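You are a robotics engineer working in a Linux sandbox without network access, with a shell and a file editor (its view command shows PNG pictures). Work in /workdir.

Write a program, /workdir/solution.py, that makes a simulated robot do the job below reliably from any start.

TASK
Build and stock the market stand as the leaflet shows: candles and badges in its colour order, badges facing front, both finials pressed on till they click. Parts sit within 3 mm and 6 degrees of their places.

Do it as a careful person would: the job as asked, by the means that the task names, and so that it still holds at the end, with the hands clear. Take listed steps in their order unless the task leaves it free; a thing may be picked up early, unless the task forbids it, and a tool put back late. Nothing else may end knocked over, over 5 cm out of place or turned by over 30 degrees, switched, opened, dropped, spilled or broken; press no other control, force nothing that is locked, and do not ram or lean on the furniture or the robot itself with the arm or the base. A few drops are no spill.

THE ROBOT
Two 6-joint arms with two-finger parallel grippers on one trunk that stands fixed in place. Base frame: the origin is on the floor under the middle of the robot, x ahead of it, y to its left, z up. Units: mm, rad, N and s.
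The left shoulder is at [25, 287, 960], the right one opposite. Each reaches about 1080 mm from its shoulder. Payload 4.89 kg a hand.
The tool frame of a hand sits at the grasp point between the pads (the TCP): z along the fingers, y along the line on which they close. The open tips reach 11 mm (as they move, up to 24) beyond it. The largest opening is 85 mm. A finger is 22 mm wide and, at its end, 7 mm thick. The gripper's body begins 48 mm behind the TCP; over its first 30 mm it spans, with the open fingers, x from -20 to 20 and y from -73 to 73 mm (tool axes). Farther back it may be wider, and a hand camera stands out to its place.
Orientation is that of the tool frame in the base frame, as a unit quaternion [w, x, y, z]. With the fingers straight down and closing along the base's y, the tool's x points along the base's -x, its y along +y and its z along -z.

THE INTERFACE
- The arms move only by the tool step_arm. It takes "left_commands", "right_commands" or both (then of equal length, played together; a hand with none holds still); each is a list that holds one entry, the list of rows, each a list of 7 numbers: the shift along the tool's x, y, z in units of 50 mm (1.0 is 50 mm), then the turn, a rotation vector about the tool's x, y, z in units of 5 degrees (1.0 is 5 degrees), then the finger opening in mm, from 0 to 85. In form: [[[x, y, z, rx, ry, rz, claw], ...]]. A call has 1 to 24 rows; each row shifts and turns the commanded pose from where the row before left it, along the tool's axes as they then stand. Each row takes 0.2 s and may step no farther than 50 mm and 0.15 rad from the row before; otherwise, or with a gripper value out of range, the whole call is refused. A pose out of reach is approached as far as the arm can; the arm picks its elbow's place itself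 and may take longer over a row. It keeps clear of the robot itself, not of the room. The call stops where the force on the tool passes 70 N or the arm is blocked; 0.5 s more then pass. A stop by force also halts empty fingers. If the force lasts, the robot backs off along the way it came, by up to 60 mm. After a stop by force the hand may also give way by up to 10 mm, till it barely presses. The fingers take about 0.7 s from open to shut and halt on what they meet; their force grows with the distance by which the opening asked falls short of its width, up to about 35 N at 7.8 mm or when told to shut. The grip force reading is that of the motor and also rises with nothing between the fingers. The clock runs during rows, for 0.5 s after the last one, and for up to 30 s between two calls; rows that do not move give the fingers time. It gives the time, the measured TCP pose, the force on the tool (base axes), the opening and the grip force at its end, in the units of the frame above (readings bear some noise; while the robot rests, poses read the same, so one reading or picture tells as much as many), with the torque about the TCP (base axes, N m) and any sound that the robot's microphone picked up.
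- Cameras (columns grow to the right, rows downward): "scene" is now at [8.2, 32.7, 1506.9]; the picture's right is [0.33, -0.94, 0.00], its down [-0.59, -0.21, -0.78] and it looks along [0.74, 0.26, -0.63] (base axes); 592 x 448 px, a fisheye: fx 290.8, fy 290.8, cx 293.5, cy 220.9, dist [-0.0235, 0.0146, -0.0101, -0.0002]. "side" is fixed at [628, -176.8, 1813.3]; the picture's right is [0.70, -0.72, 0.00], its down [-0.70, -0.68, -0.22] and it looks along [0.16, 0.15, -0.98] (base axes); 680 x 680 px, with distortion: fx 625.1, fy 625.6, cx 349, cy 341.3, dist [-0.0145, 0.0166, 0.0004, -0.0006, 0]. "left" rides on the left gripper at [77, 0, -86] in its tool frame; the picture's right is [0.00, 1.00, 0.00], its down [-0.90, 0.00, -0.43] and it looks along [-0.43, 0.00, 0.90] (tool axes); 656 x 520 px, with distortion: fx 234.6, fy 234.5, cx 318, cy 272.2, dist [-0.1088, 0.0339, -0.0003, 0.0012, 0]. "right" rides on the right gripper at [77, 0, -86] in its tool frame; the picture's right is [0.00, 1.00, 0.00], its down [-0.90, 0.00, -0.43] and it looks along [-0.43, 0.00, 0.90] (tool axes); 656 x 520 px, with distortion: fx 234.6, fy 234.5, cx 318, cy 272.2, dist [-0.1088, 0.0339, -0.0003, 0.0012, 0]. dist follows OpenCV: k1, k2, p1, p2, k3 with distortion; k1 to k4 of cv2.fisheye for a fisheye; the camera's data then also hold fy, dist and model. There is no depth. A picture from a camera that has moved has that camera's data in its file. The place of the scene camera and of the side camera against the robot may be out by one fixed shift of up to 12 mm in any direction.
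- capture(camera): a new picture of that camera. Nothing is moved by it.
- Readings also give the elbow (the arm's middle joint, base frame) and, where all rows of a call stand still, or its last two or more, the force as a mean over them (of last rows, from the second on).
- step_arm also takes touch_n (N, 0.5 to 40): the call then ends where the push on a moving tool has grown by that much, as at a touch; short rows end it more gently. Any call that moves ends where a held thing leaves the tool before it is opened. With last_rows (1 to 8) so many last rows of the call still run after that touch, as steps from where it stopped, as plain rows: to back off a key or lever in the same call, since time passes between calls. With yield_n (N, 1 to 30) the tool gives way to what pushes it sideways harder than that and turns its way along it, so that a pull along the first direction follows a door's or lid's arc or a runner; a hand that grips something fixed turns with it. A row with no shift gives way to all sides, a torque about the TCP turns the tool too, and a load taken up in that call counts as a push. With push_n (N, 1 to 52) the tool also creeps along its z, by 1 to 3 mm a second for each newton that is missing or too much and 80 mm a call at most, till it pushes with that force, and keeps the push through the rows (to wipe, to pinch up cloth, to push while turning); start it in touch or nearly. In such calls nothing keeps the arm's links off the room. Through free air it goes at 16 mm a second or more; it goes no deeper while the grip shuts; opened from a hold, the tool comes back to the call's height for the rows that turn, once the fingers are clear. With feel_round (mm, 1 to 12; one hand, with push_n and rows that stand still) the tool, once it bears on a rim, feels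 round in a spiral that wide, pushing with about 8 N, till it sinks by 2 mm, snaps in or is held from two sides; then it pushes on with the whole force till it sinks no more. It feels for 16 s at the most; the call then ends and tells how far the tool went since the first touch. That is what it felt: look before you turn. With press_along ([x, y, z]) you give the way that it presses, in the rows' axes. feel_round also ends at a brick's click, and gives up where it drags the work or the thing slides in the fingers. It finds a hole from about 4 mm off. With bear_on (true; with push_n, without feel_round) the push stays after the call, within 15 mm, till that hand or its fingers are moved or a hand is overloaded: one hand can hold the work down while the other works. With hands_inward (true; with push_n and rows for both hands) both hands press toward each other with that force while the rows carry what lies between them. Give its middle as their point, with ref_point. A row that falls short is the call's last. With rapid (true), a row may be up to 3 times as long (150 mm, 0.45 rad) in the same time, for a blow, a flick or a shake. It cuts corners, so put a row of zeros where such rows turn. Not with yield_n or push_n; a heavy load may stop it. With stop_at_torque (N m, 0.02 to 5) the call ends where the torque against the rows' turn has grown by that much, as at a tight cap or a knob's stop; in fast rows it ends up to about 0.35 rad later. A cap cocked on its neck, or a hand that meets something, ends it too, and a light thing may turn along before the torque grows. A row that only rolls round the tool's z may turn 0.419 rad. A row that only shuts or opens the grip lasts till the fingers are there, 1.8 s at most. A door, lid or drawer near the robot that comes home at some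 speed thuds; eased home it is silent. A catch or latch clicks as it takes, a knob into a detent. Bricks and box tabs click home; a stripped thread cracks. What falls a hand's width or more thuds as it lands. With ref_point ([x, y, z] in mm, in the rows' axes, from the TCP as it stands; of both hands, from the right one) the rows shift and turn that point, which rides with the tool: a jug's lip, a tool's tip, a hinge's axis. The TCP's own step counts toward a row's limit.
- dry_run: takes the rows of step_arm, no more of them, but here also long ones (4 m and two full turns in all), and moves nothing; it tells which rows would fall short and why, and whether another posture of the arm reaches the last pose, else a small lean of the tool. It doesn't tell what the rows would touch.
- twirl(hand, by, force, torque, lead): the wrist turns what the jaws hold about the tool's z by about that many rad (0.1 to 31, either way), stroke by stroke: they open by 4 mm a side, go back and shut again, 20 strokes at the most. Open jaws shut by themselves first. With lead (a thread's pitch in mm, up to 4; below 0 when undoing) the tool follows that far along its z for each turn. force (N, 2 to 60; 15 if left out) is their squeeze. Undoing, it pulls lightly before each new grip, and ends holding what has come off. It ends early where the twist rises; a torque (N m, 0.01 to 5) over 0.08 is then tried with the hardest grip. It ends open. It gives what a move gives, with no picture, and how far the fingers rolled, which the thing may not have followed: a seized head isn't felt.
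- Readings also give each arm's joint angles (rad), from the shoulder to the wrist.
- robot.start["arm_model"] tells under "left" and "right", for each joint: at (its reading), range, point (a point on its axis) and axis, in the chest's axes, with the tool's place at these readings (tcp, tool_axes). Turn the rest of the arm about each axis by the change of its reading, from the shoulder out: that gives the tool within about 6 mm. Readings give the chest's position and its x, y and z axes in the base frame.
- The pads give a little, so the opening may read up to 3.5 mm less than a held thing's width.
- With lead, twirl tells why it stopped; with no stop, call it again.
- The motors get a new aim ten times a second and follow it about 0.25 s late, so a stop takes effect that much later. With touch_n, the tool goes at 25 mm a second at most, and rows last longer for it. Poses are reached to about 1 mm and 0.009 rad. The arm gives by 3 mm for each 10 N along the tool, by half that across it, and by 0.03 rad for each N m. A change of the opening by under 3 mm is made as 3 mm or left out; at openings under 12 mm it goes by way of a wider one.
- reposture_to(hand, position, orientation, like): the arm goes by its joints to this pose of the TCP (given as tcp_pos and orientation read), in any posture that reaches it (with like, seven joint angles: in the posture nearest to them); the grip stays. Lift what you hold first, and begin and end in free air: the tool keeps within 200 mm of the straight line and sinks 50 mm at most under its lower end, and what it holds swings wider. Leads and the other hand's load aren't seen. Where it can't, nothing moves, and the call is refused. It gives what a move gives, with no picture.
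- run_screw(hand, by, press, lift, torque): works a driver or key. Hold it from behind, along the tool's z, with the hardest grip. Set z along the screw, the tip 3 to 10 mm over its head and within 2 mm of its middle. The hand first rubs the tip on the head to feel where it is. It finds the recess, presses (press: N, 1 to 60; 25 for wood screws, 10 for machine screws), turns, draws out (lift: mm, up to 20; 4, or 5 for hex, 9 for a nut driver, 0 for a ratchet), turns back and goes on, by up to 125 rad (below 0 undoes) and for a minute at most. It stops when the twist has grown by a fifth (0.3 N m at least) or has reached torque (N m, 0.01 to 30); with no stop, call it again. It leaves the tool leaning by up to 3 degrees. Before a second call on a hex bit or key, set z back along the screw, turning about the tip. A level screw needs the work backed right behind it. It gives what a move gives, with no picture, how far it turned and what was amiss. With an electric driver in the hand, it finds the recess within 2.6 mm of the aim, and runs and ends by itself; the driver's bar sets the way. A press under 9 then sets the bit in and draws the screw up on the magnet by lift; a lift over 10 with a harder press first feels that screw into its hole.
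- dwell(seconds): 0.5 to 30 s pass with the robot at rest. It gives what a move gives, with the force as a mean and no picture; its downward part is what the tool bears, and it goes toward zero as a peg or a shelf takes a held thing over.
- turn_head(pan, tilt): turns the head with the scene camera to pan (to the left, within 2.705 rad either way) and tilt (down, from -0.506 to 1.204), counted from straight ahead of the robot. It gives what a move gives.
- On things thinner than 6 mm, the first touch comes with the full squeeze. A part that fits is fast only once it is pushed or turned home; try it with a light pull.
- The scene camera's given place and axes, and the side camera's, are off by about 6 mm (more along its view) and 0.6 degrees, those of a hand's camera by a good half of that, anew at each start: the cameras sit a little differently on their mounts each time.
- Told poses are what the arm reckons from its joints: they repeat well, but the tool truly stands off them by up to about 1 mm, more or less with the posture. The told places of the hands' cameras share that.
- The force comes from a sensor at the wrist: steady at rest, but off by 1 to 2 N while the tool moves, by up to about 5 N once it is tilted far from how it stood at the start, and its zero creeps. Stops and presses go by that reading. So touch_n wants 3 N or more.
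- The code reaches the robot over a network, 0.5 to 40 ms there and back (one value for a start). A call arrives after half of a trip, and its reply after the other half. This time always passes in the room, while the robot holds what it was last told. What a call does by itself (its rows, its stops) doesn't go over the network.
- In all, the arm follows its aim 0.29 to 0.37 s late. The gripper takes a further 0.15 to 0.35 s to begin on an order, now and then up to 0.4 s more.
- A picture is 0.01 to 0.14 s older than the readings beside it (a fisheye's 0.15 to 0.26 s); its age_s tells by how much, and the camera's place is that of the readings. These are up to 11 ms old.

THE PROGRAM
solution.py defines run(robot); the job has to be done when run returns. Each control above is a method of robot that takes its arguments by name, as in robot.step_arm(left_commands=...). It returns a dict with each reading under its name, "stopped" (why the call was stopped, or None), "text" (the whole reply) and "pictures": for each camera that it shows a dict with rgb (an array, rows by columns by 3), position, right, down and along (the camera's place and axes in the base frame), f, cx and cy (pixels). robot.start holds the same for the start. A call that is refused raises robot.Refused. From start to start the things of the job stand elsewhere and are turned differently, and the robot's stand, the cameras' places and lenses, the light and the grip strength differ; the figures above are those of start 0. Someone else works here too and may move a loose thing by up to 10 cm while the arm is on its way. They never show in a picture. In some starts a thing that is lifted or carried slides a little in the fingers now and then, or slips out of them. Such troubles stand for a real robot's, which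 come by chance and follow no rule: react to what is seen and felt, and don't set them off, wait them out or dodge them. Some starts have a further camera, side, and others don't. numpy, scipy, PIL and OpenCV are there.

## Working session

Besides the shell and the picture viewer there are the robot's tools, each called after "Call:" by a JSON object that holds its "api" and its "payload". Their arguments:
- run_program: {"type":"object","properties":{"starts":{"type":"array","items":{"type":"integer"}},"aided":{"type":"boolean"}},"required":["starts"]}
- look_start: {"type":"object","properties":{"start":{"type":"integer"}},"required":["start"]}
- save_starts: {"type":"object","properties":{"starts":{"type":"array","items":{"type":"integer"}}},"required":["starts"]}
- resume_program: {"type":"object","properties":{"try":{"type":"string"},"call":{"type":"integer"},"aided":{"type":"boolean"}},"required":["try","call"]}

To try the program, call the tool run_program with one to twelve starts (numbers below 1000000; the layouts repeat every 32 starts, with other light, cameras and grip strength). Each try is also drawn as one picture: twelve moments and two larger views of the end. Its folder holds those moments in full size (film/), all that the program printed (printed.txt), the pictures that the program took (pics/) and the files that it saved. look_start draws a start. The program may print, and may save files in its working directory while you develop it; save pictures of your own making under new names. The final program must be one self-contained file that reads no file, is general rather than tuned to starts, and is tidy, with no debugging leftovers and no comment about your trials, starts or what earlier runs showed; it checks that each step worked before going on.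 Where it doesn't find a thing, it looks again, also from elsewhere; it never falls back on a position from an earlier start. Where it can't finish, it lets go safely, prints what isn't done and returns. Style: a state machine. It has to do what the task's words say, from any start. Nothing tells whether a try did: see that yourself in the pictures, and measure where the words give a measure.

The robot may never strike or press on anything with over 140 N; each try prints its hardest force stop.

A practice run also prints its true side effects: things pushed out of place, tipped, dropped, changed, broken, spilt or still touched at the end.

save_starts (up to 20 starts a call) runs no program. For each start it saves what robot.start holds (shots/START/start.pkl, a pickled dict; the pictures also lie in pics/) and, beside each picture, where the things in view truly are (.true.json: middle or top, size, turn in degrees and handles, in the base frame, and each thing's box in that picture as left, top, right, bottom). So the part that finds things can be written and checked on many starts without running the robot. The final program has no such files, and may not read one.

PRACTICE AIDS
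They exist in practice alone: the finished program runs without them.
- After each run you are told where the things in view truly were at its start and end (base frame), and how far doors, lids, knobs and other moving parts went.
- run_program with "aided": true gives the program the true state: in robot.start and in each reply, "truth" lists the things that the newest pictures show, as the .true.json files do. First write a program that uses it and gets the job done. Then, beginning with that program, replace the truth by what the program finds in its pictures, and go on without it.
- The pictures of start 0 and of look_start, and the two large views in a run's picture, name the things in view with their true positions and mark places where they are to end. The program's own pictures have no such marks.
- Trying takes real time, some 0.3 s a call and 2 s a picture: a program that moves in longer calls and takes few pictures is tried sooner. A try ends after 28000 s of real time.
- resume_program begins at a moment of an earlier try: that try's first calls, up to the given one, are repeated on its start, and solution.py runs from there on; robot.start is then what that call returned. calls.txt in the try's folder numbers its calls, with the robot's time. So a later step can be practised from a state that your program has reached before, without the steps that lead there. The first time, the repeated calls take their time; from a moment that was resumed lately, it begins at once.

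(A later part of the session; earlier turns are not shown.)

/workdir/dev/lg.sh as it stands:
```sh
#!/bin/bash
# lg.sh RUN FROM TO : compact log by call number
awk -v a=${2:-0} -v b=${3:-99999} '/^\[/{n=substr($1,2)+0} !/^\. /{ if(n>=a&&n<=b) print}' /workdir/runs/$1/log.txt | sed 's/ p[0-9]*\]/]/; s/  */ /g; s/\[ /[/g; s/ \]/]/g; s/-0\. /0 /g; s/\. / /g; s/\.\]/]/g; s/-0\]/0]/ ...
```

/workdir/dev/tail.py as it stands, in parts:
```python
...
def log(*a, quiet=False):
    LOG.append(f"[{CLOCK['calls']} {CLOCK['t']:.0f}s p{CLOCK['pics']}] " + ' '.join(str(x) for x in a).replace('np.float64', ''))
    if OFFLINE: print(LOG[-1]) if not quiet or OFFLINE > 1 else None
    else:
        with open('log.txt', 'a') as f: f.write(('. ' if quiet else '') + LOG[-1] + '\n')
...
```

```bash
cd /workdir; bash dev/lg.sh 017_start163 40 300; echo; bash dev/lg.sh 017_start161 40 200
```

```text
[46 72s] grasp 20.1 [-0.4 -0.3 -0.6] [0 -0.6 -1.3]
[48 80s] slid None [0.2 1.5 1.4] 22.8 [0.8 0.1 0.4]
[53 89s] again base [763.3 51.3 740] -30.2 [-0.7 10.5 0 0 0 5.6] 1 0.99
[53 89s] == brown side right [0 24 0] 0.6 base
[65 109s] grasp 8.8 [-0.2 0 -0.4] [-0.2 -0.1 0.3]
[70 118s] sight part [1.9 -0.5 -10 -0.4 -1.1 -0.5] (80, 84) root [0.8 0.4 -0.1] 0.96
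[72 124s] sink 8 [0.2 5.8 9.6] TOUCH [0.6 -0.7 2.3]
[73 124s] sight part [-0.3 0.3 -1.5 0.4 -0.1 -0.1] (76, 84) root [0 0 0] 0.95
[73 124s] gauge [-0.6 0.4 2.5 0.5 -0.2 0] off [0 6.1 12 0.6 0 0.1] (73, 84)
[79 131s] sink 9 [-0.3 0.1 -0.1] [-0.8 -0.6 9]
[83 136s] verify [-0.4 0.5 0 -0.1 0 0.1] (89, 118) 1.0
[83 136s] == brown side right [0 16 0] 0.2 base
[92 148s] grasp 8.8 [-0.2 0.7 0.6] [-0.5 1.2 -0.9]
[97 155s] sight part [0.5 -0.3 -1.5 -0.1 0 -0.3] (79, 81) root [-0.6 0.2 0] 0.78
[99 156s] sight part [-1.6 -0.1 -0.7 -0.1 1.6 0.1] (78, 81) root [0.2 0 0.1] 0.91
[101 162s] sink 8 [0 5.1 9] TOUCH [-0.4 0.3 -0.5]
[102 162s] sight part [0.4 -0.1 -1.1 0.1 -0.7 -0.3] (77, 81) root [0.1 -0.2 0.1] 0.91
[102 162s] gauge [-0.2 -0.3 3.3 0 -0.2 -0.4] off [-0.3 5.1 12 -0.2 0 -0.3] (74, 81)
[107 167s] sink 9 [0 0.3 11.9] [-0.9 -0.4 7.5]
[110 170s] sink 9 [-1.6 0 11.8] [-1.7 -0.4 7.3]
[113 174s] sink 9 [1.2 0.4 11.5] [-1 1.2 6.2]
[116 177s] sink 9 [-0.4 -0.9 10.3] [0 -0.6 3]
[119 181s] sink 8 [0.2 5.8 11.6] TOUCH [0.4 1.1 1.1]
[120 181s] sight part [0.5 -0.1 -1.5 0 -0.4 -0.1] (79, 81) root [0 -0.1 0] 0.9
[120 181s] gauge [-0.1 -0.1 0.2 0 0 -0.1] off [0.1 6 12 0.2 0 0] (73, 81)
[123 185s] sink 9 [0.5 -1 10.3] [-0.4 -1 4.4]
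[127 190s] sink 8 [-0.4 5.6 11.9] TOUCH [-0.7 0.3 1.2]
[128 190s] sight part [0.8 0 -1.1 0 -1.1 0] (78, 81) root [0.2 0 0] 0.9
[128 190s] gauge [-0.1 -0.1 0 0 0.1 -0.1] off [-0.6 5.8 12 -0.1 0 -0.1] (71, 81)
[133 197s] sink 9 [-0.4 -0.8 4.2] TOUCH [0.5 1 1]
[136 201s] sink 8 [0.2 5.1 16.2] TOUCH [0.9 -0.1 1.1]
[137 201s] sight part [0.7 0.3 -1.6 0 -0.8 0] (83, 85) root [-1.2 -0.7 -0.2] 0.89
[137 201s] gauge [0.1 0.3 -4.5 0 -0.1 0.1] off [1.5 4.8 12 0 0 0.4] (74, 83)
[140 205s] sink 9 [-0.6 0.9 11.9] [-0.1 -0.3 6.8]
[143 208s] sink 9 [1.2 -0.5 11.5] [-1.5 -1.8 6.5]
[146 212s] sink 9 [-1.9 0.4 11.9] [-0.4 -0.2 6.9]
[149 215s] sink 9 [1.5 1.3 11.6] [-0.2 0.3 6.6]
[149 215s] TROUBLE insert the part does not go in
[154 221s] again base [762.6 50.8 740] -30.5 [-0.1 -0.1 0 0 0 -0.2] 1 0.97
[162 231s] show [0.1 0.1 -0.6 -0.2 -0.2 0.4] [(78, 83), (119, 143)] [0.1 -0.9 0.1]
[165 236s] sight part [0.2 -0.2 -0.5 -0.2 -0.4 0.1] (81, 85) root [-0.1 0.3 0.1] 0.87
[167 237s] sight part [-0.1 0.1 0.1 0 0.1 0] (79, 85) root [0.1 -0.2 0.1] 0.95
[169 242s] sink 8 [0.7 4.9 11.1] TOUCH [-0.2 1 0.7]
[170 242s] sight part [0.5 0.1 -0.6 0.3 -0.5 -0.2] (81, 85) root [-0.1 0 0.1] 0.91
[170 242s] gauge [-0.4 0 1 0.3 0.5 -0.3] off [0.2 5.4 12 0.1 0 -0.2] (77, 83)
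[174 247s] sink 9 [0.6 0 11.5] [-2.4 -0.6 6.4]
[177 250s] sink 9 [-0.9 -0.7 10.9] [2.5 2.7 4.4]
[180 254s] sink 9 [-1.3 1.8 12.1] TOUCH [-0.6 0.3 1.2]
[182 256s] sink 9 [-0.5 -1.1 10.4] [0.6 -0.8 4.3]
[186 261s] sink 8 [0.7 5.7 11.9] TOUCH [-0.8 0.4 1.9]
[187 261s] sight part [0.1 0 -0.1 0 0 -0.1] (74, 83) root [0.1 0 0] 0.91
[187 261s] gauge [-0.1 -0.1 0.2 0 0.2 -0.2] off [0.7 5.8 12 0.1 0 -0.4] (74, 83)
[190 265s] sink 9 [-0.2 0.4 12] [-1.5 -0.4 7.3]
[193 268s] sink 9 [-1.8 0.1 11.9] [-0.4 -0.4 5.4]
[196 271s] sink 9 [1.7 -0.5 11.7] [-2.4 -0.9 6.1]
[199 274s] sink 9 [0.5 -1 10.4] [-0.7 -0.5 3.5]
[203 280s] sink 8 [-0.2 5.2 11.9] TOUCH [0 0 1.2]
[204 280s] sight part [0.1 0.1 -0.2 0.1 -0.1 0.1] (75, 83) root [0.3 0 0] 0.9
[204 280s] gauge [0 0.1 0.1 0 0.1 0] off [-0.3 5.9 12 0.2 0 0.1] (75, 83)
[207 283s] sink 9 [1.4 0.8 11.8] [-1 0.3 6.4]
[210 287s] sink 9 [-2.6 0.5 11.7] [-1 0.2 7]
[213 290s] sink 9 [-0.7 0.5 11.9] [-0.9 0 4.7]
[216 293s] sink 9 [1 1.1 11.9] [-1.4 -1 7.4]
[216 293s] TROUBLE insert the part does not go in
[221 299s] again base [762.7 50.4 740] -30.5 [0 -0.4 0 0 0 -0.2] 1 0.99
[229 309s] show [-0.1 0.2 0.2 -0.2 0 0.3] [(73, 83), (119, 143)] [-0.2 -0.6 -0.1]
[232 313s] sight part [0.5 0.1 -0.8 0.2 -0.5 0] (76, 84) root [-0.3 0.5 0] 0.83
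[234 315s] sight part [-0.1 0 -0.2 -0.1 -0.1 0] (76, 85) root [0.1 -0.2 0.2] 0.94
[236 320s] sink 8 [0.3 5.8 11.8] TOUCH [0.2 -0.5 0.7]
[237 320s] sight part [0.4 0 -0.4 0.2 -0.3 -0.1] (80, 85) root [0 0.1 0] 0.9
[237 320s] gauge [-0.1 0 0.4 0.2 0.2 -0.1] off [0 5.9 12 0 0 0.2] (76, 84)
[241 324s] sink 9 [-0.4 -0.7 9.4] [0 0.3 2.8]
[244 329s] sink 8 [0.4 5.5 11.8] TOUCH [0.6 0.4 1.7]
[245 329s] sight part [0.5 -0.1 -0.6 0 -0.5 -0.1] (81, 85) root [0.1 0 0] 0.91
[245 329s] gauge [-0.2 -0.2 0.2 -0.1 0.3 -0.1] off [0.4 5.6 12 0 0 -0.4] (75, 83)
[248 332s] sink 9 [0.8 0 11.3] [-1.7 -0.7 7.3]
[251 336s] sink 9 [-0.7 0.9 11.5] [-0.2 0.9 5.6]
[254 339s] sink 9 [0.4 0.3 11.6] [-1.4 -1.3 5.7]
[257 342s] sink 9 [-0.7 -0.4 10.6] [1.6 2.3 4.8]
[261 348s] sink 8 [0.6 5.3 11.6] TOUCH [-0.9 -0.2 1.2]
[262 348s] sight part [0.1 0 -0.2 0 -0.1 -0.1] (76, 83) root [-0.2 -0.3 -0.1] 0.9
[262 348s] gauge [0 -0.1 0.1 0 0.1 -0.1] off [0.9 5.5 12 -0.1 0 0.1] (76, 83)
[266 352s] sink 9 [0.3 -0.8 10.1] [-0.6 -0.2 4.1]
[270 358s] sink 8 [0.2 5.4 11.9] TOUCH [0.2 0.4 1]
[271 358s] sight part [0.3 0.1 -0.5 0 -0.3 0] (77, 83) root [0.2 0.1 0] 0.9
[271 358s] gauge [-0.1 0 0.1 0 0.1 0] off [0.3 5.7 12 0.4 0 0] (72, 83)
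[275 362s] sink 9 [-0.7 -0.8 10.5] [2.3 0.9 3.7]
[279 367s] sink 8 [-0.4 4.9 11.8] TOUCH [-0.1 -0.6 0.9]
[280 367s] sight part [0.1 0 -0.2 0 0 0.1] (74, 83) root [-0.4 0 0] 0.9
[280 367s] gauge [-0.1 0 0.1 -0.1 0.1 0.1] off [-0.3 5 12 -0.2 0 0.1] (74, 83)
[284 372s] sink 9 [-1 0.1 12.2] [-0.5 -0.7 7.4]
[287 375s] sink 9 [2.3 0.5 11.9] [-1.3 -1.7 8]
[290 378s] sink 9 [0.6 -0.9 10.4] [-0.6 -1.5 3.1]
[294 383s] sink 8 [-0.1 5.6 12] TOUCH [0.3 -0.3 1.5]
[295 383s] sight part [0.1 0.2 -0.3 0.1 -0.1 0.1] (76, 83) root [0.1 0.2 0] 0.89
[295 383s] gauge [-0.2 0.2 0 0.1 0.2 0.1] off [-0.2 6.2 12 0 0 0.1] (75, 83)
[299 388s] sink 9 [0.5 1.3 12] [0.4 0.5 5.4]

[48 76s] grasp 8.8 [0 -0.4 0.3] [0.3 0.3 -0.8]
[53 86s] sight part [0.6 0 -0.9 -0.1 -0.3 0] (72, 74) root [-0.3 0.9 -0.1] 0.92
[55 92s] sink 8 [0.2 6.1 11.3] TOUCH [-0.1 0.2 2.9]
[56 92s] sight part [0.8 0 0.3 0.1 -1.4 0] (65, 80) root [-0.1 -0.4 0] 0.97
[56 92s] gauge [-1.2 0.2 1 0.3 0.2 0.1] off [-1.3 6.8 12 0.6 -0.1 0.5] (59, 80)
[60 97s] sink 9 [-0.8 0.4 0] TOUCH [-0.2 0.5 1.4]
[64 102s] verify [0.2 0.6 -0.3 0.2 -0.1 0.1] (114, 119) 1.0
[64 102s] == brown side right [0 0 0] 0.8 base
[75 118s] grasp 8.8 [-0.3 0.1 -0.2] [0.5 0.1 -0.4]
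[79 127s] sight part [0.3 0.1 -2.2 0 -0.5 0] (52, 52) root [0.4 -0.6 0] 0.94
[82 129s] sight part [0 0 0 0 0 0] (52, 52) root [-0.4 0.1 0] 0.96
[84 135s] sink 8 [-0.9 5.4 9.7] TOUCH [-0.1 0.2 1.7]
[85 135s] sight part [-13 0.5 -11.2 0.3 13.7 0.3] (63, 80) root [0 0.1 0] 0.96
[85 135s] gauge [2.2 0.4 2.3 0.3 -0.2 0.1] off [0.8 6 12 0.6 0.1 0.2] (38, 50)
[90 141s] sink 9 [-0.5 -0.6 11.2] [-3.1 -1.5 6.3]
[93 144s] sink 9 [0.1 0.2 10.8] [-2.7 -0.8 4.9]
[96 148s] sink 9 [0.1 -0.4 10.8] [-2.5 -2.1 6.2]
[99 151s] sink 9 [1.3 0 10.2] [-2.3 -0.4 5.7]
[103 156s] sink 8 [-0.9 5.4 11.8] TOUCH [0.5 -0.7 0.6]
[104 156s] sight part [-11.6 0.3 -8.5 0.2 9.6 0.1] (64, 81) root [-0.3 0.5 0] 0.93
[104 156s] gauge [-1.8 0.2 0.1 0.2 0 0] off [-3.2 6 12 0.3 0.1 -0.2] (39, 52)
[107 161s] sink 9 [-0.3 0 10.5] TOUCH [-1.5 -0.3 1.7]
[110 166s] sink 8 [-0.3 5.2 12.1] TOUCH [-0.6 -0.5 1.3]
[111 166s] sight part [-19.8 0.2 -5.6 0.3 24.5 0] (64, 77) root [0 -0.5 0] 0.93
[111 166s] gauge [5.5 0.2 0.1 0.4 0.8 -0.2] off [5.8 5.8 12 0.3 0.8 0.1] (49, 58)
[116 172s] sink 9 [-1.8 0.7 11.5] [-2.6 -1.7 6.6]
[119 176s] sink 9 [0.5 0.8 10.4] [-3.4 -1.2 6]
[123 181s] sink 8 [-0.6 5.2 12.1] TOUCH [-0.2 -0.5 1.6]
[124 181s] sight part [-2.5 0 1.1 0.1 0.8 -0.1] (49, 60) root [0 -0.2 0] 0.97
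[124 181s] gauge [-3.7 0 0 0 0.1 -0.1] off [-4.6 5.7 12 -0.1 0 -0.3] (43, 51)
[129 186s] sink 9 [-1 0.2 10.6] [-2.6 -1 5.8]
[132 190s] sink 9 [1.3 -0.7 10.5] [-2 -4.3 5.7]
[135 193s] sink 9 [-0.3 0.5 10] [-1.9 -1 5.3]
[135 193s] TROUBLE insert the part does not go in
[142 205s] again base [715.6 -5 740] 88.1 [0.3 0.8 0 0 0 0] 1 0.96
[151 216s] show [-4.1 -0.7 0.7 -0.9 1.9 0.1] [(49, 55), (122, 127)] [0.4 -0.5 -0.2]
[154 222s] sight part [0 0 -0.2 0 0.1 0] (49, 55) root [0.1 -0.5 0] 0.91
[156 224s] sight part [0 0 0 0 0 0] (48, 55) root [-0.3 -0.1 0] 0.94
[158 229s] sink 8 [0.1 5.3 12.6] TOUCH [-0.5 -1.2 1.6]
[159 229s] sight part [-2.4 0.4 6.6 0.6 5 0.1] (64, 76) root [0.1 0 0] 0.96
[159 229s] gauge [0.3 0.5 -0.4 0.6 0 0] off [0.1 6.1 12 0.8 0 0.1] (45, 57)
[163 236s] sink 9 [-0.1 -0.4 0] [-1.8 -1.9 7.9]
[169 242s] verify [0 0.1 0 0.1 -0.1 0] (71, 82) 1.0
[169 242s] == pink candle shelf left [0 8 0] 0.1 base
[180 262s] grasp 54.0 [0.2 0 -0.1] [-0.1 -0.1 -0.2]
[184 268s] sight part [-0.7 -0.5 -1.6 -0.1 -0.3 0] (121, 140) root [-0.5 -0.7 -0.1] 0.96
[187 270s] sight part [0 0 0 0 0 0] (126, 140) root [0.3 0.3 0] 0.99
[189 275s] sink 8 [5 -0.3 16.9] TOUCH [-0.9 0.3 1.9]
[190 275s] sight part [0.1 0 0.8 -0.1 -0.2 0] (132, 141) root [-0.1 0.2 -0.1] 1.0
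[190 275s] gauge [0.9 0 -0.8 -0.1 0.3 0] off [5.7 0.1 16.1 0.3 -0.1 0.3] (126, 141)
[195 283s] sink 9 [-0.2 -0.3 0.2] TOUCH [-0.1 -0.2 2]
[199 286s] verify [0.4 -0.2 0.2 -0.2 0.2 0.1] (187, 206) 0.93
[199 286s] == teal badge shelf left [0 8 0] 0.4 base
```

```bash
cd /workdir; cat src/d_find.py
```

```text
# ---------------------------------------------------------------------------
# Finding things on the table
# ---------------------------------------------------------------------------

WORK_AREA = ((520.0, 1280.0), (-640.0, 700.0))
CELL = 4.0
FULL_TURN, HALF_TURN = np.arange(-180, 180, 3.0), np.arange(-90, 90, 2.0)
TELLING = {"cream": "white", "amber": "bright amber", "orange": "bright amber"}       # shades that no wood has


class ColourMap:
    """What some views say about the colours on level planes over the table: 1 yes, -1 no, 0 not seen."""

    def __init__(self, views, known=(), area=WORK_AREA):
        self.views, self.area = views, area
        self.solids = {view: [thing.solid(view) for thing in known] for view in views}
        self.levels, self.layers = {}, {}

    def level(self, z):
        if z not in self.levels:
            points = level_grid(*self.area, CELL, z)
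            flat, self.levels[z] = points.reshape(-1, 3), []
            for view in self.views:
                seen = view.shows(flat)
                seen[seen] = ~hidden(view.eye[:3, 3], flat[seen], self.solids[view], 2.0, 6.0)
                self.levels[z].append((seen.reshape(points.shape[:2]), view.colours(view.pixels(points))))
        return self.levels[z]

    def layer(self, z, colour):
        z = TABLE_Z + 6.0 * round((z - TABLE_Z) / 6.0)
        if (z, colour) not in self.layers:
            votes = sum(seen * (2.0 * is_colour(rgb, colour) - 1) for seen, rgb in self.level(z))
            count = sum(seen.astype(float) for seen, _ in self.level(z))
            self.layers[z, colour] = np.pad((votes / np.maximum(count, 1)).astype(np.float32), 60)
        return self.layers[z, colour]

    def places(self, marks, stance, yaws, count):
        """The best level places for a thing with these marks that stands like stance: score and pose."""
        points = carry(stance, [point for point, _, _ in marks])
        layers = [self.layer(point[2], colour) for point, (_, colour, _) in zip(points, marks)]
        weights = np.array([weight for _, _, weight in marks], np.float32)
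        rows, columns = np.array(layers[0].shape) - 120
        scores = np.zeros((len(yaws), rows, columns), np.float32)
        for score, yaw in zip(scores, yaws):
            cells = np.round(carry(turn(EZ, yaw), points)[:, :2] / CELL).astype(int) + 60
            for (i, j), layer, weight in zip(cells, layers, weights / np.abs(weights).sum()):
                score += weight * layer[i:i + rows, j:j + columns]
        found = []
        for _ in range(count):
            k, i, j = np.unravel_index(scores.argmax(), scores.shape)
            place = shift(self.area[0][0] + i * CELL, self.area[1][0] + j * CELL) @ turn(EZ, yaws[k]) @ stance
            found.append((float(scores[k, i, j]), place))
            alike = np.abs((np.asarray(yaws) - yaws[k] + 180) % 360 - 180) < 20
            scores[alike, max(i - 4, 0):i + 5, max(j - 4, 0):j + 5] = -9
        return found

    def table_area(self):
        """The ranges of x and y over which the grey of the table top shows."""
        grey = cv2.medianBlur(np.uint8(self.layer(TABLE_Z, "grey")[60:-60, 60:-60] > 0), 7)
        _, labels, sizes, _ = cv2.connectedComponentsWithStats(grey)
        points = level_grid(*self.area, CELL, TABLE_Z)[labels == 1 + sizes[1:, cv2.CC_STAT_AREA].argmax()]
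        return [tuple(np.percentile(points[:, i], (0.2, 99.8))) for i in (0, 1)]

    def room_around(self, thing):
        """A function that tells how far points lie inside the free table top, were the thing not there."""
        points = level_grid(*self.area, CELL, TABLE_Z)
        own = (np.abs(carry(inverse(thing.world()), points)[..., :2]) < thing.shape.boxes[0, 3:5] + 6).all(-1)
        free = np.uint8(own | (self.layer(TABLE_Z, "grey")[60:-60, 60:-60] > 0))
        free = cv2.medianBlur(cv2.morphologyEx(free, cv2.MORPH_CLOSE, np.ones((3, 3), np.uint8)), 3)
        room = CELL * (distance_transform_edt(free) - distance_transform_edt(1 - free))

        def room_at(spots):
            cells = np.round((spots[..., :2] - points[0, 0, :2]) / CELL).astype(int)
            return room[tuple(np.moveaxis(np.clip(cells, 0, np.array(room.shape) - 1), -1, 0))]
        return room_at


def best_order(table, colours):
    """The likeliest order of the colours and its lead over the next, from a table [guess, place, colour]."""
    scores = {order: np.sqrt(table[:, range(len(order)), order]).mean(1).max()
              for order in itertools.permutations(range(len(colours)))}
    first, second = sorted(scores, key=scores.get, reverse=True)[:2]
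    return [colours[i] for i in first], scores[first] - scores[second]


def read_row(view, leaflet, spots, colours):
    """The order in which the leaflet shows the colours at its spots, and how sure that is."""
    guesses, patch = level_grid((-7, 7.1), (-5, 5.1), 1.0, 0.0), level_grid((-2, 2.1), (-2, 2.1), 2.0, 0.0)
    points = guesses.reshape(-1, 1, 1, 3) + np.array(spots)[:, None] + patch.reshape(-1, 3)
    points = carry(leaflet.world() @ SHEET, points)
    around = carry(leaflet.world() @ SHEET, level_grid((-45, 5), (15, 85), 5.0, 0.0).reshape(-1, 3))
    rgb = view.colours(view.pixels(points)) / np.median(view.colours(view.pixels(around)), 0)
    return best_order(np.stack([(likeness(rgb, name) * view.shows(points)).mean(2) for name in colours], 2), colours)


def around(point, reach):
    return (point[0] - reach, point[0] + reach), (point[1] - reach, point[1] + reach)


def track(views, root, things):
    """Bring a thing and what it carries up to date; the share of their edges that the views bear out."""
    group = [thing for thing in things if root in thing.lineage()]
    fit(views, {thing: thing.play for thing in group}, things, (5, 3, 2))
    if agreement(views, group, things) < 0.75:
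        refit(views, root, [root.pose], 3 * np.array(root.play), things, (16, 10, 6, 3, 2))
    return agreement(views, group, things)


def track_load(views, part, things):
    """Bring the pose of a part in the fingers up to date.

    The hand's own camera sees it edge-on, so a slide shows clearly only on a wide part, or in a second view.
    """
    spread = part.play
    if len(views) > 1:
        spread = np.where(part.play > 1, 4, 1) * part.play
    fit(views, {part: spread}, things, (5, 3, 2))
    if (len(views) > 1 or np.ptp(part.shape.corners[:, 0]) > 100) and agreement(views[-1:], [part], things) < 0.8:
        down = unit(-views[0].tool[2, :3] * (1, 0, 1))
        starts = [pose(PAD_MIDDLE + slid * down) @ turn(EY, swung) @ pose(-PAD_MIDDLE) @ part.home
                  for slid in (0, 7, 14, 22, -6) for swung in (0, -7, 7, -15, 15, -26, 26)]
        refit(views, part, starts, 2 * part.play, things, (8, 4, 2))


def seek_moved(views, root, things):
    """Fit the base or the tray, with what it carries, from the likeliest places near where it was."""
    group = [thing for thing in things if root in thing.lineage()]
    marks = [(carry(inverse(root.pose) @ thing.world(), point), colour, weight)
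             for thing in group for point, colour, weight in thing.shape.marks]
    others = [thing for thing in things if thing not in group]
    colours = ColourMap(views, others, around(root.pose[:2, 3], 330))
    found = colours.places(marks, shift(z=TABLE_Z), yaw_of(root.pose) + np.arange(-60, 61, 2.0), 5)
    refit(views, root, [T for _, T in found], ON_TABLE, things, (12, 8, 4, 2))


class Stain:
    """Where a view has a part's colour over the table: above 0 yes, below 0 no, 0 where that cannot be told."""

    SPAN, GRAIN = 1.8, 0.009        # of the undistorted picture, in tangents

    def __init__(self, view, part, things):
        self.back = inverse(view.eye)
        rays = 1500 * level_grid((-self.SPAN, self.SPAN), (-self.SPAN, self.SPAN), self.GRAIN, 1.0)
        far, eye = carry(view.eye, rays.reshape(-1, 3)), view.eye[:3, 3]
        shade = TELLING.get(part.colour, part.colour)
        own = is_colour(view.colours(view.lens(rays)), shade).ravel()
        alike = [thing.solid(view) for thing in things if thing is not part
                 and (TELLING.get(thing.colour, thing.colour) == shade or thing.kind == "leaflet")]
        votes = np.where(own & hidden(eye, far, [TABLE], 0, 0), 1.0, -0.5) * view.shows(far)
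        votes[own] *= ~hidden(eye, far[own], alike, 2, 0)
        self.votes = np.float32(votes.reshape(rays.shape[:2]))
        self.blur(2.0)

    def blur(self, width):
        self.soft = cv2.GaussianBlur(self.votes, (0, 0), width)

    def at(self, points):
        """The votes at points, and where these are in the picture."""
        local = carry(self.back, points)
        cells = (local[..., :2] / np.maximum(local[..., 2:], 1) + self.SPAN) / self.GRAIN + 0.5
        cells = np.clip(cells, 0, len(self.soft) - 1)
        return self.soft[cells[..., 0].astype(int), cells[..., 1].astype(int)], cells

    def cover(self, bodies):
        """For each body of points, how much more of the picture it covers with the colour than without."""
        votes, cells = self.at(bodies)
        cells = cells - cells.mean(1, keepdims=True)
        return votes.mean(1) * np.abs(np.linalg.det(cells.transpose(0, 2, 1) @ cells)) ** 0.3


def poses_by_colour(views, part, things, area):
    """Resting poses in which a part accounts for most of its colour in the views, the best first.

    They are found by a random search uphill.
    """
    stains, chance = [Stain(view, part, things) for view in views], np.random.default_rng(len(views))
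    body = part.shape.body[:64] - part.shape.middle
    agility = 8 / np.sqrt((body ** 2).mean(0).sum() - (body ** 2).mean(0) + 200)      # rad about each of its axes
    grid = level_grid(*area, 7.0, TABLE_Z + 300).reshape(-1, 3)
    grounds = np.full(len(grid), TABLE_Z + 20)
    for thing in things:
        if thing is not part and thing.kind != "leaflet":
            corners = carry(thing.world(), thing.shape.corners)
            over = ((grid > corners.min(0) - 30) & (grid < corners.max(0) + 30))[:, :2].all(1)
            grounds[over] = np.maximum(grounds[over], min(corners[:, 2].max(), TABLE_Z + 110))
    nearest = cKDTree(grid[:, :2])

    def settled(middles, turns):
        """The middles, moved so that the part neither floats nor sinks into the table, and their scores."""
        points = middles[:, None] + body @ turns.transpose(0, 2, 1)
        lowest, (off, i) = points[..., 2].min(1), nearest.query(middles[:, :2])
        drop = (np.clip(lowest, TABLE_Z, grounds[i] + 4) - lowest)[:, None] * EZ
        return middles + drop, sum(stain.cover(points + drop[:, None]) for stain in stains) - 1e6 * (off > 7)

    reach = np.abs(body).max()
    spots = np.vstack([(grid * (1, 1, 0) + z * EZ)[z < grounds + min(reach, 50)] for z in TABLE_Z + np.arange(4, 160, 10)])
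    votes = np.array([stain.at(spots)[0] for stain in stains])
    spots = spots[np.argsort(-(np.sqrt(votes + 0.51) * (votes != 0)).sum(0))[:int(30 + 12 * reach)]]
    turns = Rotation.random(6000, chance).as_matrix()
    middles, scores = settled(chance.choice(spots, 6000), turns)
    for size in np.geomspace(1.0, 0.06, 24):
        best = np.argsort(-scores)[:int(60 + 200 * size)]
        for stain in stains:
            stain.blur(0.4 + 1.3 * size)
        steps = chance.normal(0, size, (10, len(best), 6)) * np.linspace(0, 1, 10)[:, None, None]
        swings = Rotation.from_rotvec((steps[..., 3:] * agility).reshape(-1, 3)).as_matrix()
        turns = (turns[best] @ swings.reshape(10, -1, 3, 3)).reshape(-1, 3, 3)
        middles, scores = settled((middles[best] + 12 * steps[..., :3]).reshape(-1, 3), turns)
        kept = scores.reshape(10, -1).argmax(0) * len(best) + np.arange(len(best))
        middles, turns, scores = middles[kept], turns[kept], scores[kept]
    return [pose(middles[i], turns[i]) @ pose(-part.shape.middle) for i in np.argsort(-scores)]


def turned_over(part, T, turns):
    """A part's poses after each of the turns about its middle."""
    return [T @ pose(part.shape.middle) @ each @ pose(-part.shape.middle) for each in turns]


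def levelled(part, T):
    """A part's pose, set square on the ground where it very nearly is so; a round part gets a level y."""
    if part.shape.rounds:
        T = T @ turn(EZ, np.degrees(np.arctan2(-T[2, 1], -T[2, 0])))
    up = T[2, :3]
    swing = np.cross(np.eye(3)[np.abs(up).argmax()] * np.sign(up[np.abs(up).argmax()]), up)
    if np.linalg.norm(swing) * np.ptp(part.shape.corners, axis=0).max() > (4 if part.kind == "finial" else 3):
        return T
    return turned_over(part, T, [pose(axes=spin(swing))])[0]


def likely_poses(views, part, things, area):
    """Where a lost part may be: where its colour is, straight under where it was, or shifted on the level."""
    middle, places = pose(part.shape.middle), []
    for T in poses_by_colour(views, part, things, area):
        if all(distance(T @ middle, other @ middle) > 6 or abs(T[:3, 2] @ other[:3, 2]) < 0.97 for other in places):
            places.append(T)
    flips = [np.eye(4)] + [turn(axis, 180) for axis in np.eye(3)[:1 if part.shape.rounds else 3]]
    starts = [start for T in places[:3] for start in turned_over(part, T, flips)]
    starts += [at_height(part.world(), z) for z in (TABLE_Z + 3, RACK_Z)]
    if part.shape.marks:
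        colours = ColourMap(views, [thing for thing in things if thing is not part], area)
        yaws = [0] if part.shape.rounds else HALF_TURN
        starts += [T for z in (TABLE_Z, RACK_Z) for _, T in colours.places(part.shape.marks, shift(z=z), yaws, 2)]
    return starts


def faces_rightly(views, badge):
    """Whether the views from behind a badge show its colour in its middle, and those from the front its button."""
    ring, score = carry(badge.world() @ shift(0, -2, 28.5) @ turn(EX, 90), 10.5 * np.array(compass(12))), 0.0
    for view in views:
        coloured = is_colour(view.colours(view.pixels(ring)), badge.colour)
        score += unit(view.eye[:3, 3] - ring[0]) @ badge.world()[:3, 1] * (view.shows(ring) @ (coloured - 0.5))
    return score > 0


def is_plausible(views, part, things):
    """Whether the views bear out a loose part's pose; a tall one does not stand on its tip."""
    if part.kind in ("candle", "post") and lean_of(part.pose) > 150:
        return False
    return (presence(views, part, things) > 0.5 and agreement(views, [part], things) > 0.38
            and (part.kind != "badge" or faces_rightly(views, part)))


def best_fit(views, part, starts, last, things):
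    """The best pose that a loose part's fit reaches from the starts; None where the views bear out none."""
    found = []
    for start in starts:
        part.lay(start)
        for view in views:
            view.wobble = np.zeros(6)
        fit(views, {part: (4, 4, 4, 20, 20, 1) if part.kind == "finial" else ANYHOW}, things, (8, 5, 3, 2))
        # Of two poses that look alike, the likelier has turned over less and has its foot nearer to the old place.
        doubt = lean_of(inverse(last) @ part.pose) / 30 + np.hypot(*(part.pose - last)[:2, 3]) / 25
        log("  seek", part.middle(), part.pose[:3, 2], part.pose[:3, 1], edge_count(views, [part], things), round(merit(views, [part], things)), round(presence(views, part, things), 2), round(doubt, 1), quiet=True)  #dev
        if is_plausible(views, part, things):
            found.append((merit(views, [part], things) - doubt, part.pose))
    return max(found, key=lambda one: one[0])[1] if found else None


def seek_part(views, part, things, area):
    """Find a part wherever and however it lies in an area; False, and no change, where the views do not show it."""
    last = part.world()
    T = best_fit(views, part, likely_poses(views, part, things, area), last, things)
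    if T is not None and part.kind == "finial":
        turns = [turn(EZ, yaw) @ turn(EY, lean) for lean in (45, 90, 135) for yaw in range(0, 360, 45)]
        T = best_fit(views, part, turned_over(part, T, [np.eye(4), turn(EY, 180)] + turns), last, things)
    part.lay(last if T is None else T, LOOSE)
    return T is not None
```

```bash
cd /workdir; sed -n 95,310p src/b_shapes.py
```

```text
    def mark_top(self, length, width, z, colour, ring=0.5):
        """Marks just inside a top face, and just outside it, where its colour ends."""
        x, y = length / 2, width / 2
        xs, ys = np.linspace(5 - x, x - 5, 11), np.linspace(4 - y, y - 4, 2 + int(width / 45))
        self.mark(xs, ys, z, colour, 1.0)
        return self.mark(xs, (-y - 8, y + 8), z, colour, -ring).mark((-x - 8, x + 8), ys, z, colour, -ring / 2)

    def done(self):
        self.rows, self.boxes, self.cores = np.array(self.rows), np.array(self.boxes), np.array(self.cores)
        self.corners = (self.boxes[:, None, :3] + CORNERS * self.boxes[:, None, 3:]).reshape(-1, 3)
        self.middle = (self.corners.min(0) + self.corners.max(0)) / 2
        volumes, spots = self.cores[:, 3:].prod(1) + 1e-9, qmc.Halton(4, scramble=False).random(200)
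        cores = self.cores[np.searchsorted(np.cumsum(volumes) / volumes.sum(), spots[:, 0])]
        body = cores[:, :3] + (1.8 * spots[:, 1:] - 0.9) * cores[:, 3:]
        self.body = body[self.is_plain(body)][:96]
        return self

    def edges_from(self, eye):
        """The edge samples, with the flanks of turned sections as seen from eye."""
        flanks = Shape()
        reach, towards = np.hypot(*eye[:2]), np.arctan2(eye[1], eye[0])
        front = np.array([np.cos(towards), np.sin(towards), 0])
        for (r0, z0), (r1, z1) in self.rounds:
            grazing = (r0 + (r1 - r0) * (eye[2] - z0) / (z1 - z0)) / max(reach, 1e-6)
            for sign in (-1, 1) if abs(grazing) < 0.85 else ():
                out = spin(sign * np.arccos(grazing) * EZ) @ front
                sight = unit(eye - r0 * out - z0 * EZ)
                flanks.edge(r0 * out + z0 * EZ, r1 * out + z1 * EZ,
                            (sight, -out, r0 + r1), (-sight, -out, r0 + r1), step=2.5)
        return np.vstack([self.rows, *flanks.rows])


def compass(count):
    return [np.array([np.cos(a), np.sin(a), 0]) for a in np.linspace(0, 2 * np.pi, count, endpoint=False)]


def finger_reach(opening):
    """How far the finger tips stand beyond the TCP."""
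    return float(np.sqrt(57.5 ** 2 - (opening / 2 - 5.7) ** 2) - 33.0)


def finger_boxes(opening):
    """Middle and half size, in the tool's axes, of boxes that enclose the fingers."""
    inner, tip = opening / 2, finger_reach(opening)
    shape = Shape()
    for side in (-1, 1):
        shape.box((-11, side * inner, tip - 38), (11, side * (inner + 7.5), tip))
        shape.box((-13.5, side * (inner + 5), tip - 42), (13.5, side * (inner + 14), tip - 5))
        shape.box((-20, side * inner * 0.6, -52), (20, side * (inner + 28), tip - 37))
        shape.box((-14, side * inner, -52), (14, side * min(inner + 44, 73), tip - 52))
    return np.array(shape.boxes)


PALM = np.array(Shape().box((-20, -73, -80), (20, 73, -48)).boxes)
HAND_BODY = np.array(Shape().box((-20, -73, -80), (20, 73, -48)).box((-42, -48, -290), (42, 48, -78))
                     .box((20, -32, -130), (102, 32, -70)).boxes)


# ---------------------------------------------------------------------------
# The kit. A part's origin is the middle of its foot; the fingers close along its y.
# ---------------------------------------------------------------------------

TABLE_Z = 740.0
TABLE = (shift(z=TABLE_Z), np.array([[1000, 0, -50, 480, 900, 50]], float))
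RACK_Z = 756.0
TRAY_TOP = 16.0
ROW = np.array([-1.5, -0.5, 0.5, 1.5])
SHEET = turn(EX, 60.0)          # the leaflet's face from the middle of its foot: x right, y up the page


def base_shape():
    shape = Shape().block(300, 140, 20).mark_top(300, 140, 20, "wood")
    for x in (-1, 1):
        shape.slot(125 * x, 0, 9.9, 101, 8, 20)
        shape.edge((110 * x, -62, 20.3), (110 * x, -69, 20.3), (EZ, -x * EX, 7), (EZ, x * EX, 10), PAINT, 2)
    shape.edge((-110, -62, 20.3), (110, -62, 20.3), (EZ, -EY, 7), (EZ, EY, 10), PAINT)
    shape.mark((-125, 125), np.linspace(-40, 40, 5), 20, "dark", 0.5)
    return shape.mark(np.linspace(-100, 100, 9), (-65,), 20, "red", 0.4)


def side_shape():
    outline = [(-50, 0), (50, 0), (50, 12), (60, 12), (60, 84), (43, 84), (43, 100), (17, 100), (17, 84),
               (0, 84), (0, 48), (-17, 48), (-17, 64), (-43, 64), (-43, 48), (-60, 48), (-60, 12), (-50, 12)]
    shape = Shape().prism(outline, -4.5, 4.5, (EX, EZ, -EY), step=3)
    for x0, x1, z0, z1 in ((-50, 50, 0, 12), (-60, 60, 12, 48), (0, 60, 48, 84),
                           (-43, -17, 48, 64), (17, 43, 84, 100)):
        shape.box((x0, -4.5, z0), (x1, 4.5, z1))
    return shape


def shelf_shape(colour):
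    shape = Shape().block(280, 54, 12).mark_top(280, 54, 12, colour)
    for x in (-1, 1):
        shape.slot(125 * x, 0, 10, 27, 0, 12)
        if colour == "teal":
            shape.bore(100 * x, 0, 3.85, 0, 12)
    for i in ROW:
        if colour == "teal":
            shape.slot(44 * i, 0, 37, 2.8, 3, 12)
        else:
            shape.bore(54 * i, 0, 11.7, 0, 12)
    return shape


def sign_shape():
    shape = Shape().block(224, 16, 36).bore(-100, 0, 4.35, 0, 36).bore(100, 0, 4.35, 0, 36)
    return shape.mark_top(224, 16, 36, "white", ring=0.7).mark((-100, 100), (0,), 36, "dark", 0.2)


def badge_shape():
    """A coloured card with a white button on its front."""
    shape = Shape(lambda points: np.hypot(points[:, 0], points[:, 2] - 28.5) > 15.5)
    return shape.block(36, 2, 56, step=3).box((-9, -5, 19.5), (9, -1, 37.5))


def candle_shape():
    shape = Shape().turned(11, 0, 78.5, (-1,)).lathe([(11, 0), (11, 78.5), (2, 85), (0, 85)])
    return shape.box((-6, -6, 78.5), (6, 6, 85), core=0.2)


def finial_shape():
    shape = Shape().lathe([(0, 0), (7.5, 0), (10, 3), (10, 13), (4, 19.5), (0, 19.5)])
    shape.box((-10, -10, 3), (10, 10, 13), core=0.68).box((-7, -7, 0), (7, 7, 19.5), core=0.3)
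    return shape.mark((-4, 4), (-4, 4), 12, "red", 1.0).mark((-16, 16), (-16, 16), 8, "red", -1.0)


def tray_shape():
    shape = Shape().block(240, 290, TRAY_TOP, step=6).mark_top(240, 290, TRAY_TOP, "wood")
    for i in ROW:
        shape.slot(58 * i, -120, 37, 2.8, 4, TRAY_TOP).bore(58 * i, -55, 11.7, 4, TRAY_TOP)
    for side_x, post_x in ((35, -90), (90, -30)):
        shape.slot(side_x, 70, 9.9, 101, 4, TRAY_TOP).bore(post_x, 115, 4.2, 5, TRAY_TOP)
    return shape.mark((35, 90), (30, 70, 110), 50, "brown", 0.4)


def leaflet_shape():
    shape = Shape().prism([(-215, 0), (215, 0), (215, 300), (-215, 300)], -2, 0, SHEET[:3, :3].T, step=8)
    for up in range(0, 300, 30):
        low, high = carry(SHEET, (-215, up, 0)), carry(SHEET, (215, up + 30, 0))
        shape.box(low, (215, 200, high[2]), core=0.0)
    across = np.linspace(45, 150, 6)
    shape.mark(across, (24, 38), 0, "reddish", 1.0, SHEET).mark(across, (52, 70), 0, "greenish", 0.7, SHEET)
    shape.mark((-195, -175, -35, -15, 10, 195), (20, 60), 0, "white", 0.5, SHEET)
    return shape.mark((-125, -105, -85), (32, 52), 0, "white", -0.3, SHEET)


SHAPES = {name: shape.done() for name, shape in {
    "base": base_shape(),
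    "tray": tray_shape(),
    "leaflet": leaflet_shape(),
    "side": side_shape(),
    "candle shelf": shelf_shape("pink"),
    "badge shelf": shelf_shape("teal"),
    "sign": sign_shape(),
    "badge": badge_shape(),
    "candle": candle_shape(),
    "post": Shape().turned(3.5, 0, 11, (-1,)).turned(7, 11, 81).turned(4, 81, 118, (1,)).turned(2.6, 118, 127, (1,)),
    "finial": finial_shape(),
}.items()}


# How far a pose may be off: mm along and degrees about the thing's own axes.
SETTLED = (2.5, 2.5, 0, 0, 0, 1.2)
ON_TABLE = (8, 8, 0, 0, 0, 4)
LEANING = (8, 8, 0.3, 0.3, 0.05, 4)
ON_RACK = (8, 8, 6, 1, 6, 3)
UPRIGHT = (3, 3, 0.2, 0.05, 0.05, 0.05)
LOOSE = (2, 2, 1.5, 1, 1.5, 1)
ANYHOW = (3, 3, 3, 4, 4, 4)
IN_SEAT = (0.4, 0.4, 0.3, 0.4, 0.3, 0.2)
WOBBLY = (0.4, 0.4, 0.4, 2.5, 0.7, 0.8)


class Thing:
    """Something in the room.

    Its pose counts from its parent, from the tool that holds it, or from the base frame. What sits
    in a seat or in the fingers has a home there, from which it strays only by its play.
    """

    def __init__(self, kind, colour, T, play=SETTLED):
        self.kind, self.colour, self.shape = kind, colour, SHAPES[kind]
        self.lay(T, play)

    def __str__(self):
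        return f"{self.colour} {self.kind}"

    def world(self, view=None):
        if self.holder:
            return (view.tool if view and view.hand is self.holder else self.holder.tool) @ self.pose
        return self.parent.world() @ self.pose if self.parent else self.pose

    def solid(self, view=None):
        return self.world(view), self.shape.boxes

    def middle(self):
        return carry(self.world(), self.shape.middle)

    def lineage(self):
        return [self] + (self.parent.lineage() if self.parent else [])

    def lay(self, T, play=ANYHOW):
        """Let it lie by itself at the pose T."""
        self.pose, self.play, self.pivot = T, play, self.shape.middle
        self.parent = self.holder = self.home = None

    def seat(self, T, parent):
        """Let it sit at the pose T, and go with the parent from now on."""
        self.lay(inverse(parent.world()) @ T, WOBBLY if self.kind == "badge" else IN_SEAT)
        self.parent, self.home, self.pivot = parent, self.pose, np.zeros(3)
```

```bash
cd /workdir; ls runs/017_start163; bash dev/lg.sh 017_start163 299 345; cat dev/stat.py; ls runs | tr '\n' ' '
```

```text
calls.txt
film
film.png
log.txt
pics
printed.txt
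record.pkl
record1.pkl
record2.pkl
solution.py
[299 388s] sink 9 [0.5 1.3 12] [0.4 0.5 5.4]
[302 391s] sink 9 [0.5 -0.6 10.7] [-1.1 -2 5.5]
[305 394s] sink 9 [3 -0.1 11.9] [-0.9 -0.8 6.7]
[309 400s] sink 9 [0.8 -0.7 0] [1.3 -0.8 7.2]
[313 404s] verify [0.2 0.1 0 -0.1 0.1 0.1] (85, 119) 1.0
[313 404s] == pink candle shelf left [0 8 0] 0.0 base
[325 422s] grasp 54.1 [-0.6 -0.5 0.3] [-0.4 0.6 0.5]
[330 430s] sight part [-0.1 0.7 -0.6 0 0 -0.2] (133, 149) root [-0.2 1 0.1] 0.92
[332 431s] sight part [0.1 0 0 0.1 0 0] (132, 149) root [0.2 -0.4 -0.1] 0.98
[334 436s] sink 8 [5.4 0 15.7] TOUCH [-0.3 -0.2 0.9]
[335 436s] sight part [-0.1 0 -0.3 -0.1 -0.2 0] (135, 149) root [-0.5 0.5 0] 0.99
[335 436s] gauge [-0.1 0 -0.3 -0.1 0.2 0] off [5.7 -0.4 16.1 -0.4 0 0.3] (134, 151)
[341 444s] sink 9 [0.7 0.8 -0.7] TOUCH [0.2 0.6 1]
[345 448s] verify [0.4 0 -0.1 -0.3 -0.2 -0.2] (193, 208) 0.92
[345 448s] == teal badge shelf left [0 8 0] 0.1 base
import re,sys,glob,numpy as np
for run in sys.argv[1:]:
  for f in sorted(glob.glob(f'/workdir/runs/{run}/log.txt')):
    print('##',f.split('/')[-2]); line='';n=0
    for l in open(f):
        l=re.sub(r'^(\. )?\[(\d+) \S+ \S+\] ',r'\2 ',l.strip()); c,_,l=l.partition(' ')
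        num=lambda s:[float(x) for x in re.findall(r'-?\d+\.?\d*',s)]
        if l.startswith('=='):
            if line and flag: print(line[:260])
            line=c+' '+' '.join(l.split()[1:4])[:20]+':';n=0;flag=False
        elif l.startswith('sight part') and line:
            v=num(l); 
            if np.abs(v[:3]).max()>1.9 or np.abs(v[3:6]).max()>2.4: line+=f" S[{v[0]:.0f} {v[1]:.0f} {v[2]:.0f} r{v[3]:.0f} {v[4]:.0f} {v[5]:.0f}]{v[6]:.0f}/{v[7]:.0f}";flag=True
            else: line+=' s'
        elif l.startswith('sink') and line: v=num(l); line+=f" {v[3]:.0f}"; n+=1; flag|=n>2
        elif l.startswith('TROUBLE') and line: line+=' T!';flag=True
    if line and flag: print(line[:260])
002_start1 004_start0 005_start0 006_start0 007_start1 007_start12 007_start15 007_start17 007_start21 007_start26 007_start27 007_start28 007_start30 007_start5 007_start6 007_start9 008_start0 008_start17 008_start26 009_start0 009_start12 009_start17 009_start26 009_start5 009_start9 010_start100 010_start101 010_start102 010_start103 010_start104 010_start105 010_start106 010_start107 010_start108 010_start109 010_start110 010_start111 011_start112 011_start113 011_start114 011_start115 011_start116 011_start117 011_start118 011_start119 011_start120 011_start121 011_start122 011_start123 012_start124 012_start125 012_start126 012_start127 012_start128 012_start129 012_start130 012_start131 013_start132 013_start133 013_start134 013_start135 013_start136 013_start137 013_start138 013_start139 013_start140 013_start141 013_start142 013_start143 014_start144 014_start145 014_start146 014_start147 014_start148 014_start149 014_start150 014_start151 015_start152 015_start153 015_start154 015_start155 015_start156 015_start157 016_start158 016_start159 017_start160 017_start161 017_start162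 017_start163 017_start164 017_start165 017_start166 017_start167 
```

```bash
cd /workdir; cat > dev/ins.py <<'E'
# insertion statistics: per kind, number of hops till success; prints long sequences
import re,sys,glob,numpy as np,collections
H=collections.defaultdict(list); seqs=[]
num=lambda s:[float(x) for x in re.findall(r'-?\d+\.?\d*',s)]
for run in sys.argv[2:]:
  for f in sorted(glob.glob(f'/workdir/runs/{run}/log.txt')):
    cur=None
    for l in open(f):
        l=re.sub(r'^(\. )?\[(\d+) \S+ \S+\] ',r'\2 ',l.strip()); c,_,l=l.partition(' ')
        if l.startswith('=='):
            w=l.split(); kind=' '.join(w[2:w.index('left') if 'left' in w else w.index('right')])
            cur=dict(run=f.split('/')[-2],call=c,kind=kind,tilt=num(l)[1],ev=[],ok=False,root=w[-1]); seqs.append(cur)
        elif cur and l.startswith('sink 9'):
            v=num(l)
            if 'TOUCH' in l or v[-1]>2.2: cur['ev'].append(v[1:4])
        elif cur and l.startswith('gauge'): cur['ev'].append('g')
        elif cur and l.startswith('verify'): cur['ok']=True; cur=None
for s in seqs:
    n=sum(e!='g' for e in s['ev'])
    if n: H[s['kind']].append(n)
for k,v in H.items(): print(k,len(v),sorted(collections.Counter(v).items()))
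for s in seqs:
    n=sum(e!='g' for e in s['ev'])
    if s['kind'] in sys.argv[1].split(',') and n>1: print(s['run'],s['call'],s['kind'],s['tilt'],s['ok'],' '.join('|' if e=='g' else f'({e[0]:.1f} {e[1]:.1f} {e[2]:.1f})' for e in s['ev'][1:])[:330])
E
python dev/ins.py side '01[2-7]*'
```

```text
side 84 [(1, 76), (2, 3), (4, 1), (5, 1), (10, 1), (11, 1), (36, 1)]
candle shelf 41 [(1, 41)]
badge shelf 41 [(1, 40), (4, 1)]
badge 134 [(1, 66), (2, 18), (3, 15), (4, 8), (5, 7), (6, 3), (7, 2), (8, 2), (9, 3), (10, 1), (12, 1), (15, 1), (16, 1), (17, 1), (18, 2), (25, 1), (37, 1), (96, 1)]
candle 90 [(1, 84), (2, 3), (3, 1), (134, 1), (268, 1)]
post 44 [(1, 38), (2, 4), (4, 1), (93, 1)]
sign 19 [(1, 8), (2, 4), (3, 3), (4, 2), (17, 1), (22, 1)]
finial 30 [(1, 26), (2, 1), (5, 1), (6, 1), (17, 1)]
012_start124 95 side 16.0 True (-0.2 -0.2 9.9) | (2.4 0.5 12.3) (0.8 0.6 11.5) (0.1 0.3 0.4)
012_start126 51 side 24.0 True (0.6 0.6 9.9) | (0.1 0.3 10.2) | (-0.6 -0.7 11.9) (1.1 -0.2 11.0) (-0.7 -0.0 0.1)
012_start130 109 side 16.0 True (-0.4 -0.7 10.0) | (0.6 -0.0 -0.1)
013_start138 79 side 24.0 True (-0.6 -0.8 9.8) | (-0.1 -0.4 10.4) | (-0.0 0.9 11.9) (1.8 0.4 11.8) (0.6 0.5 11.4) (-0.9 0.1 10.8) | (0.2 -0.6 10.2) | (0.2 -1.0 10.7) (2.6 -0.8 11.6) (0.6 -0.8 0.1)
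015_start152 117 side 8.0 True (0.7 0.0 10.5) (-0.6 -0.2 0.1)
015_start156 94 side 8.0 True (0.7 -0.1 11.1) (-1.4 -0.3 -0.5)
017_start161 64 side -0.0 True (-0.5 -0.6 11.2) (0.1 0.2 10.8) (0.1 -0.4 10.8) (1.3 -0.0 10.2) | (-0.3 -0.0 10.5) | (-1.8 0.7 11.5) (0.5 0.8 10.4) | (-1.0 0.2 10.6) (1.3 -0.7 10.5) (-0.3 0.5 10.0) | (-0.1 -0.4 0.0)
017_start163 83 side 16.0 True (0.0 0.3 11.9) (-1.6 -0.0 11.8) (1.2 0.4 11.5) (-0.4 -0.9 10.3) | (0.5 -1.0 10.3) | (-0.4 -0.8 4.2) | (-0.6 0.9 11.9) (1.2 -0.5 11.5) (-1.9 0.4 11.9) (1.5 1.3 11.6) | (0.6 0.0 11.5) (-0.9 -0.7 10.9) (-1.3 1.8 12.1) (-0.5 -1.1 10.4) | (-0.2 0.4 12.0) (-1.8 0.1 11.9) (1.7 -0.5 11.7) (0.5 -1.0 10.4) | (1.4 0.8 11.8) (-2.6 0.5 11.7)
```

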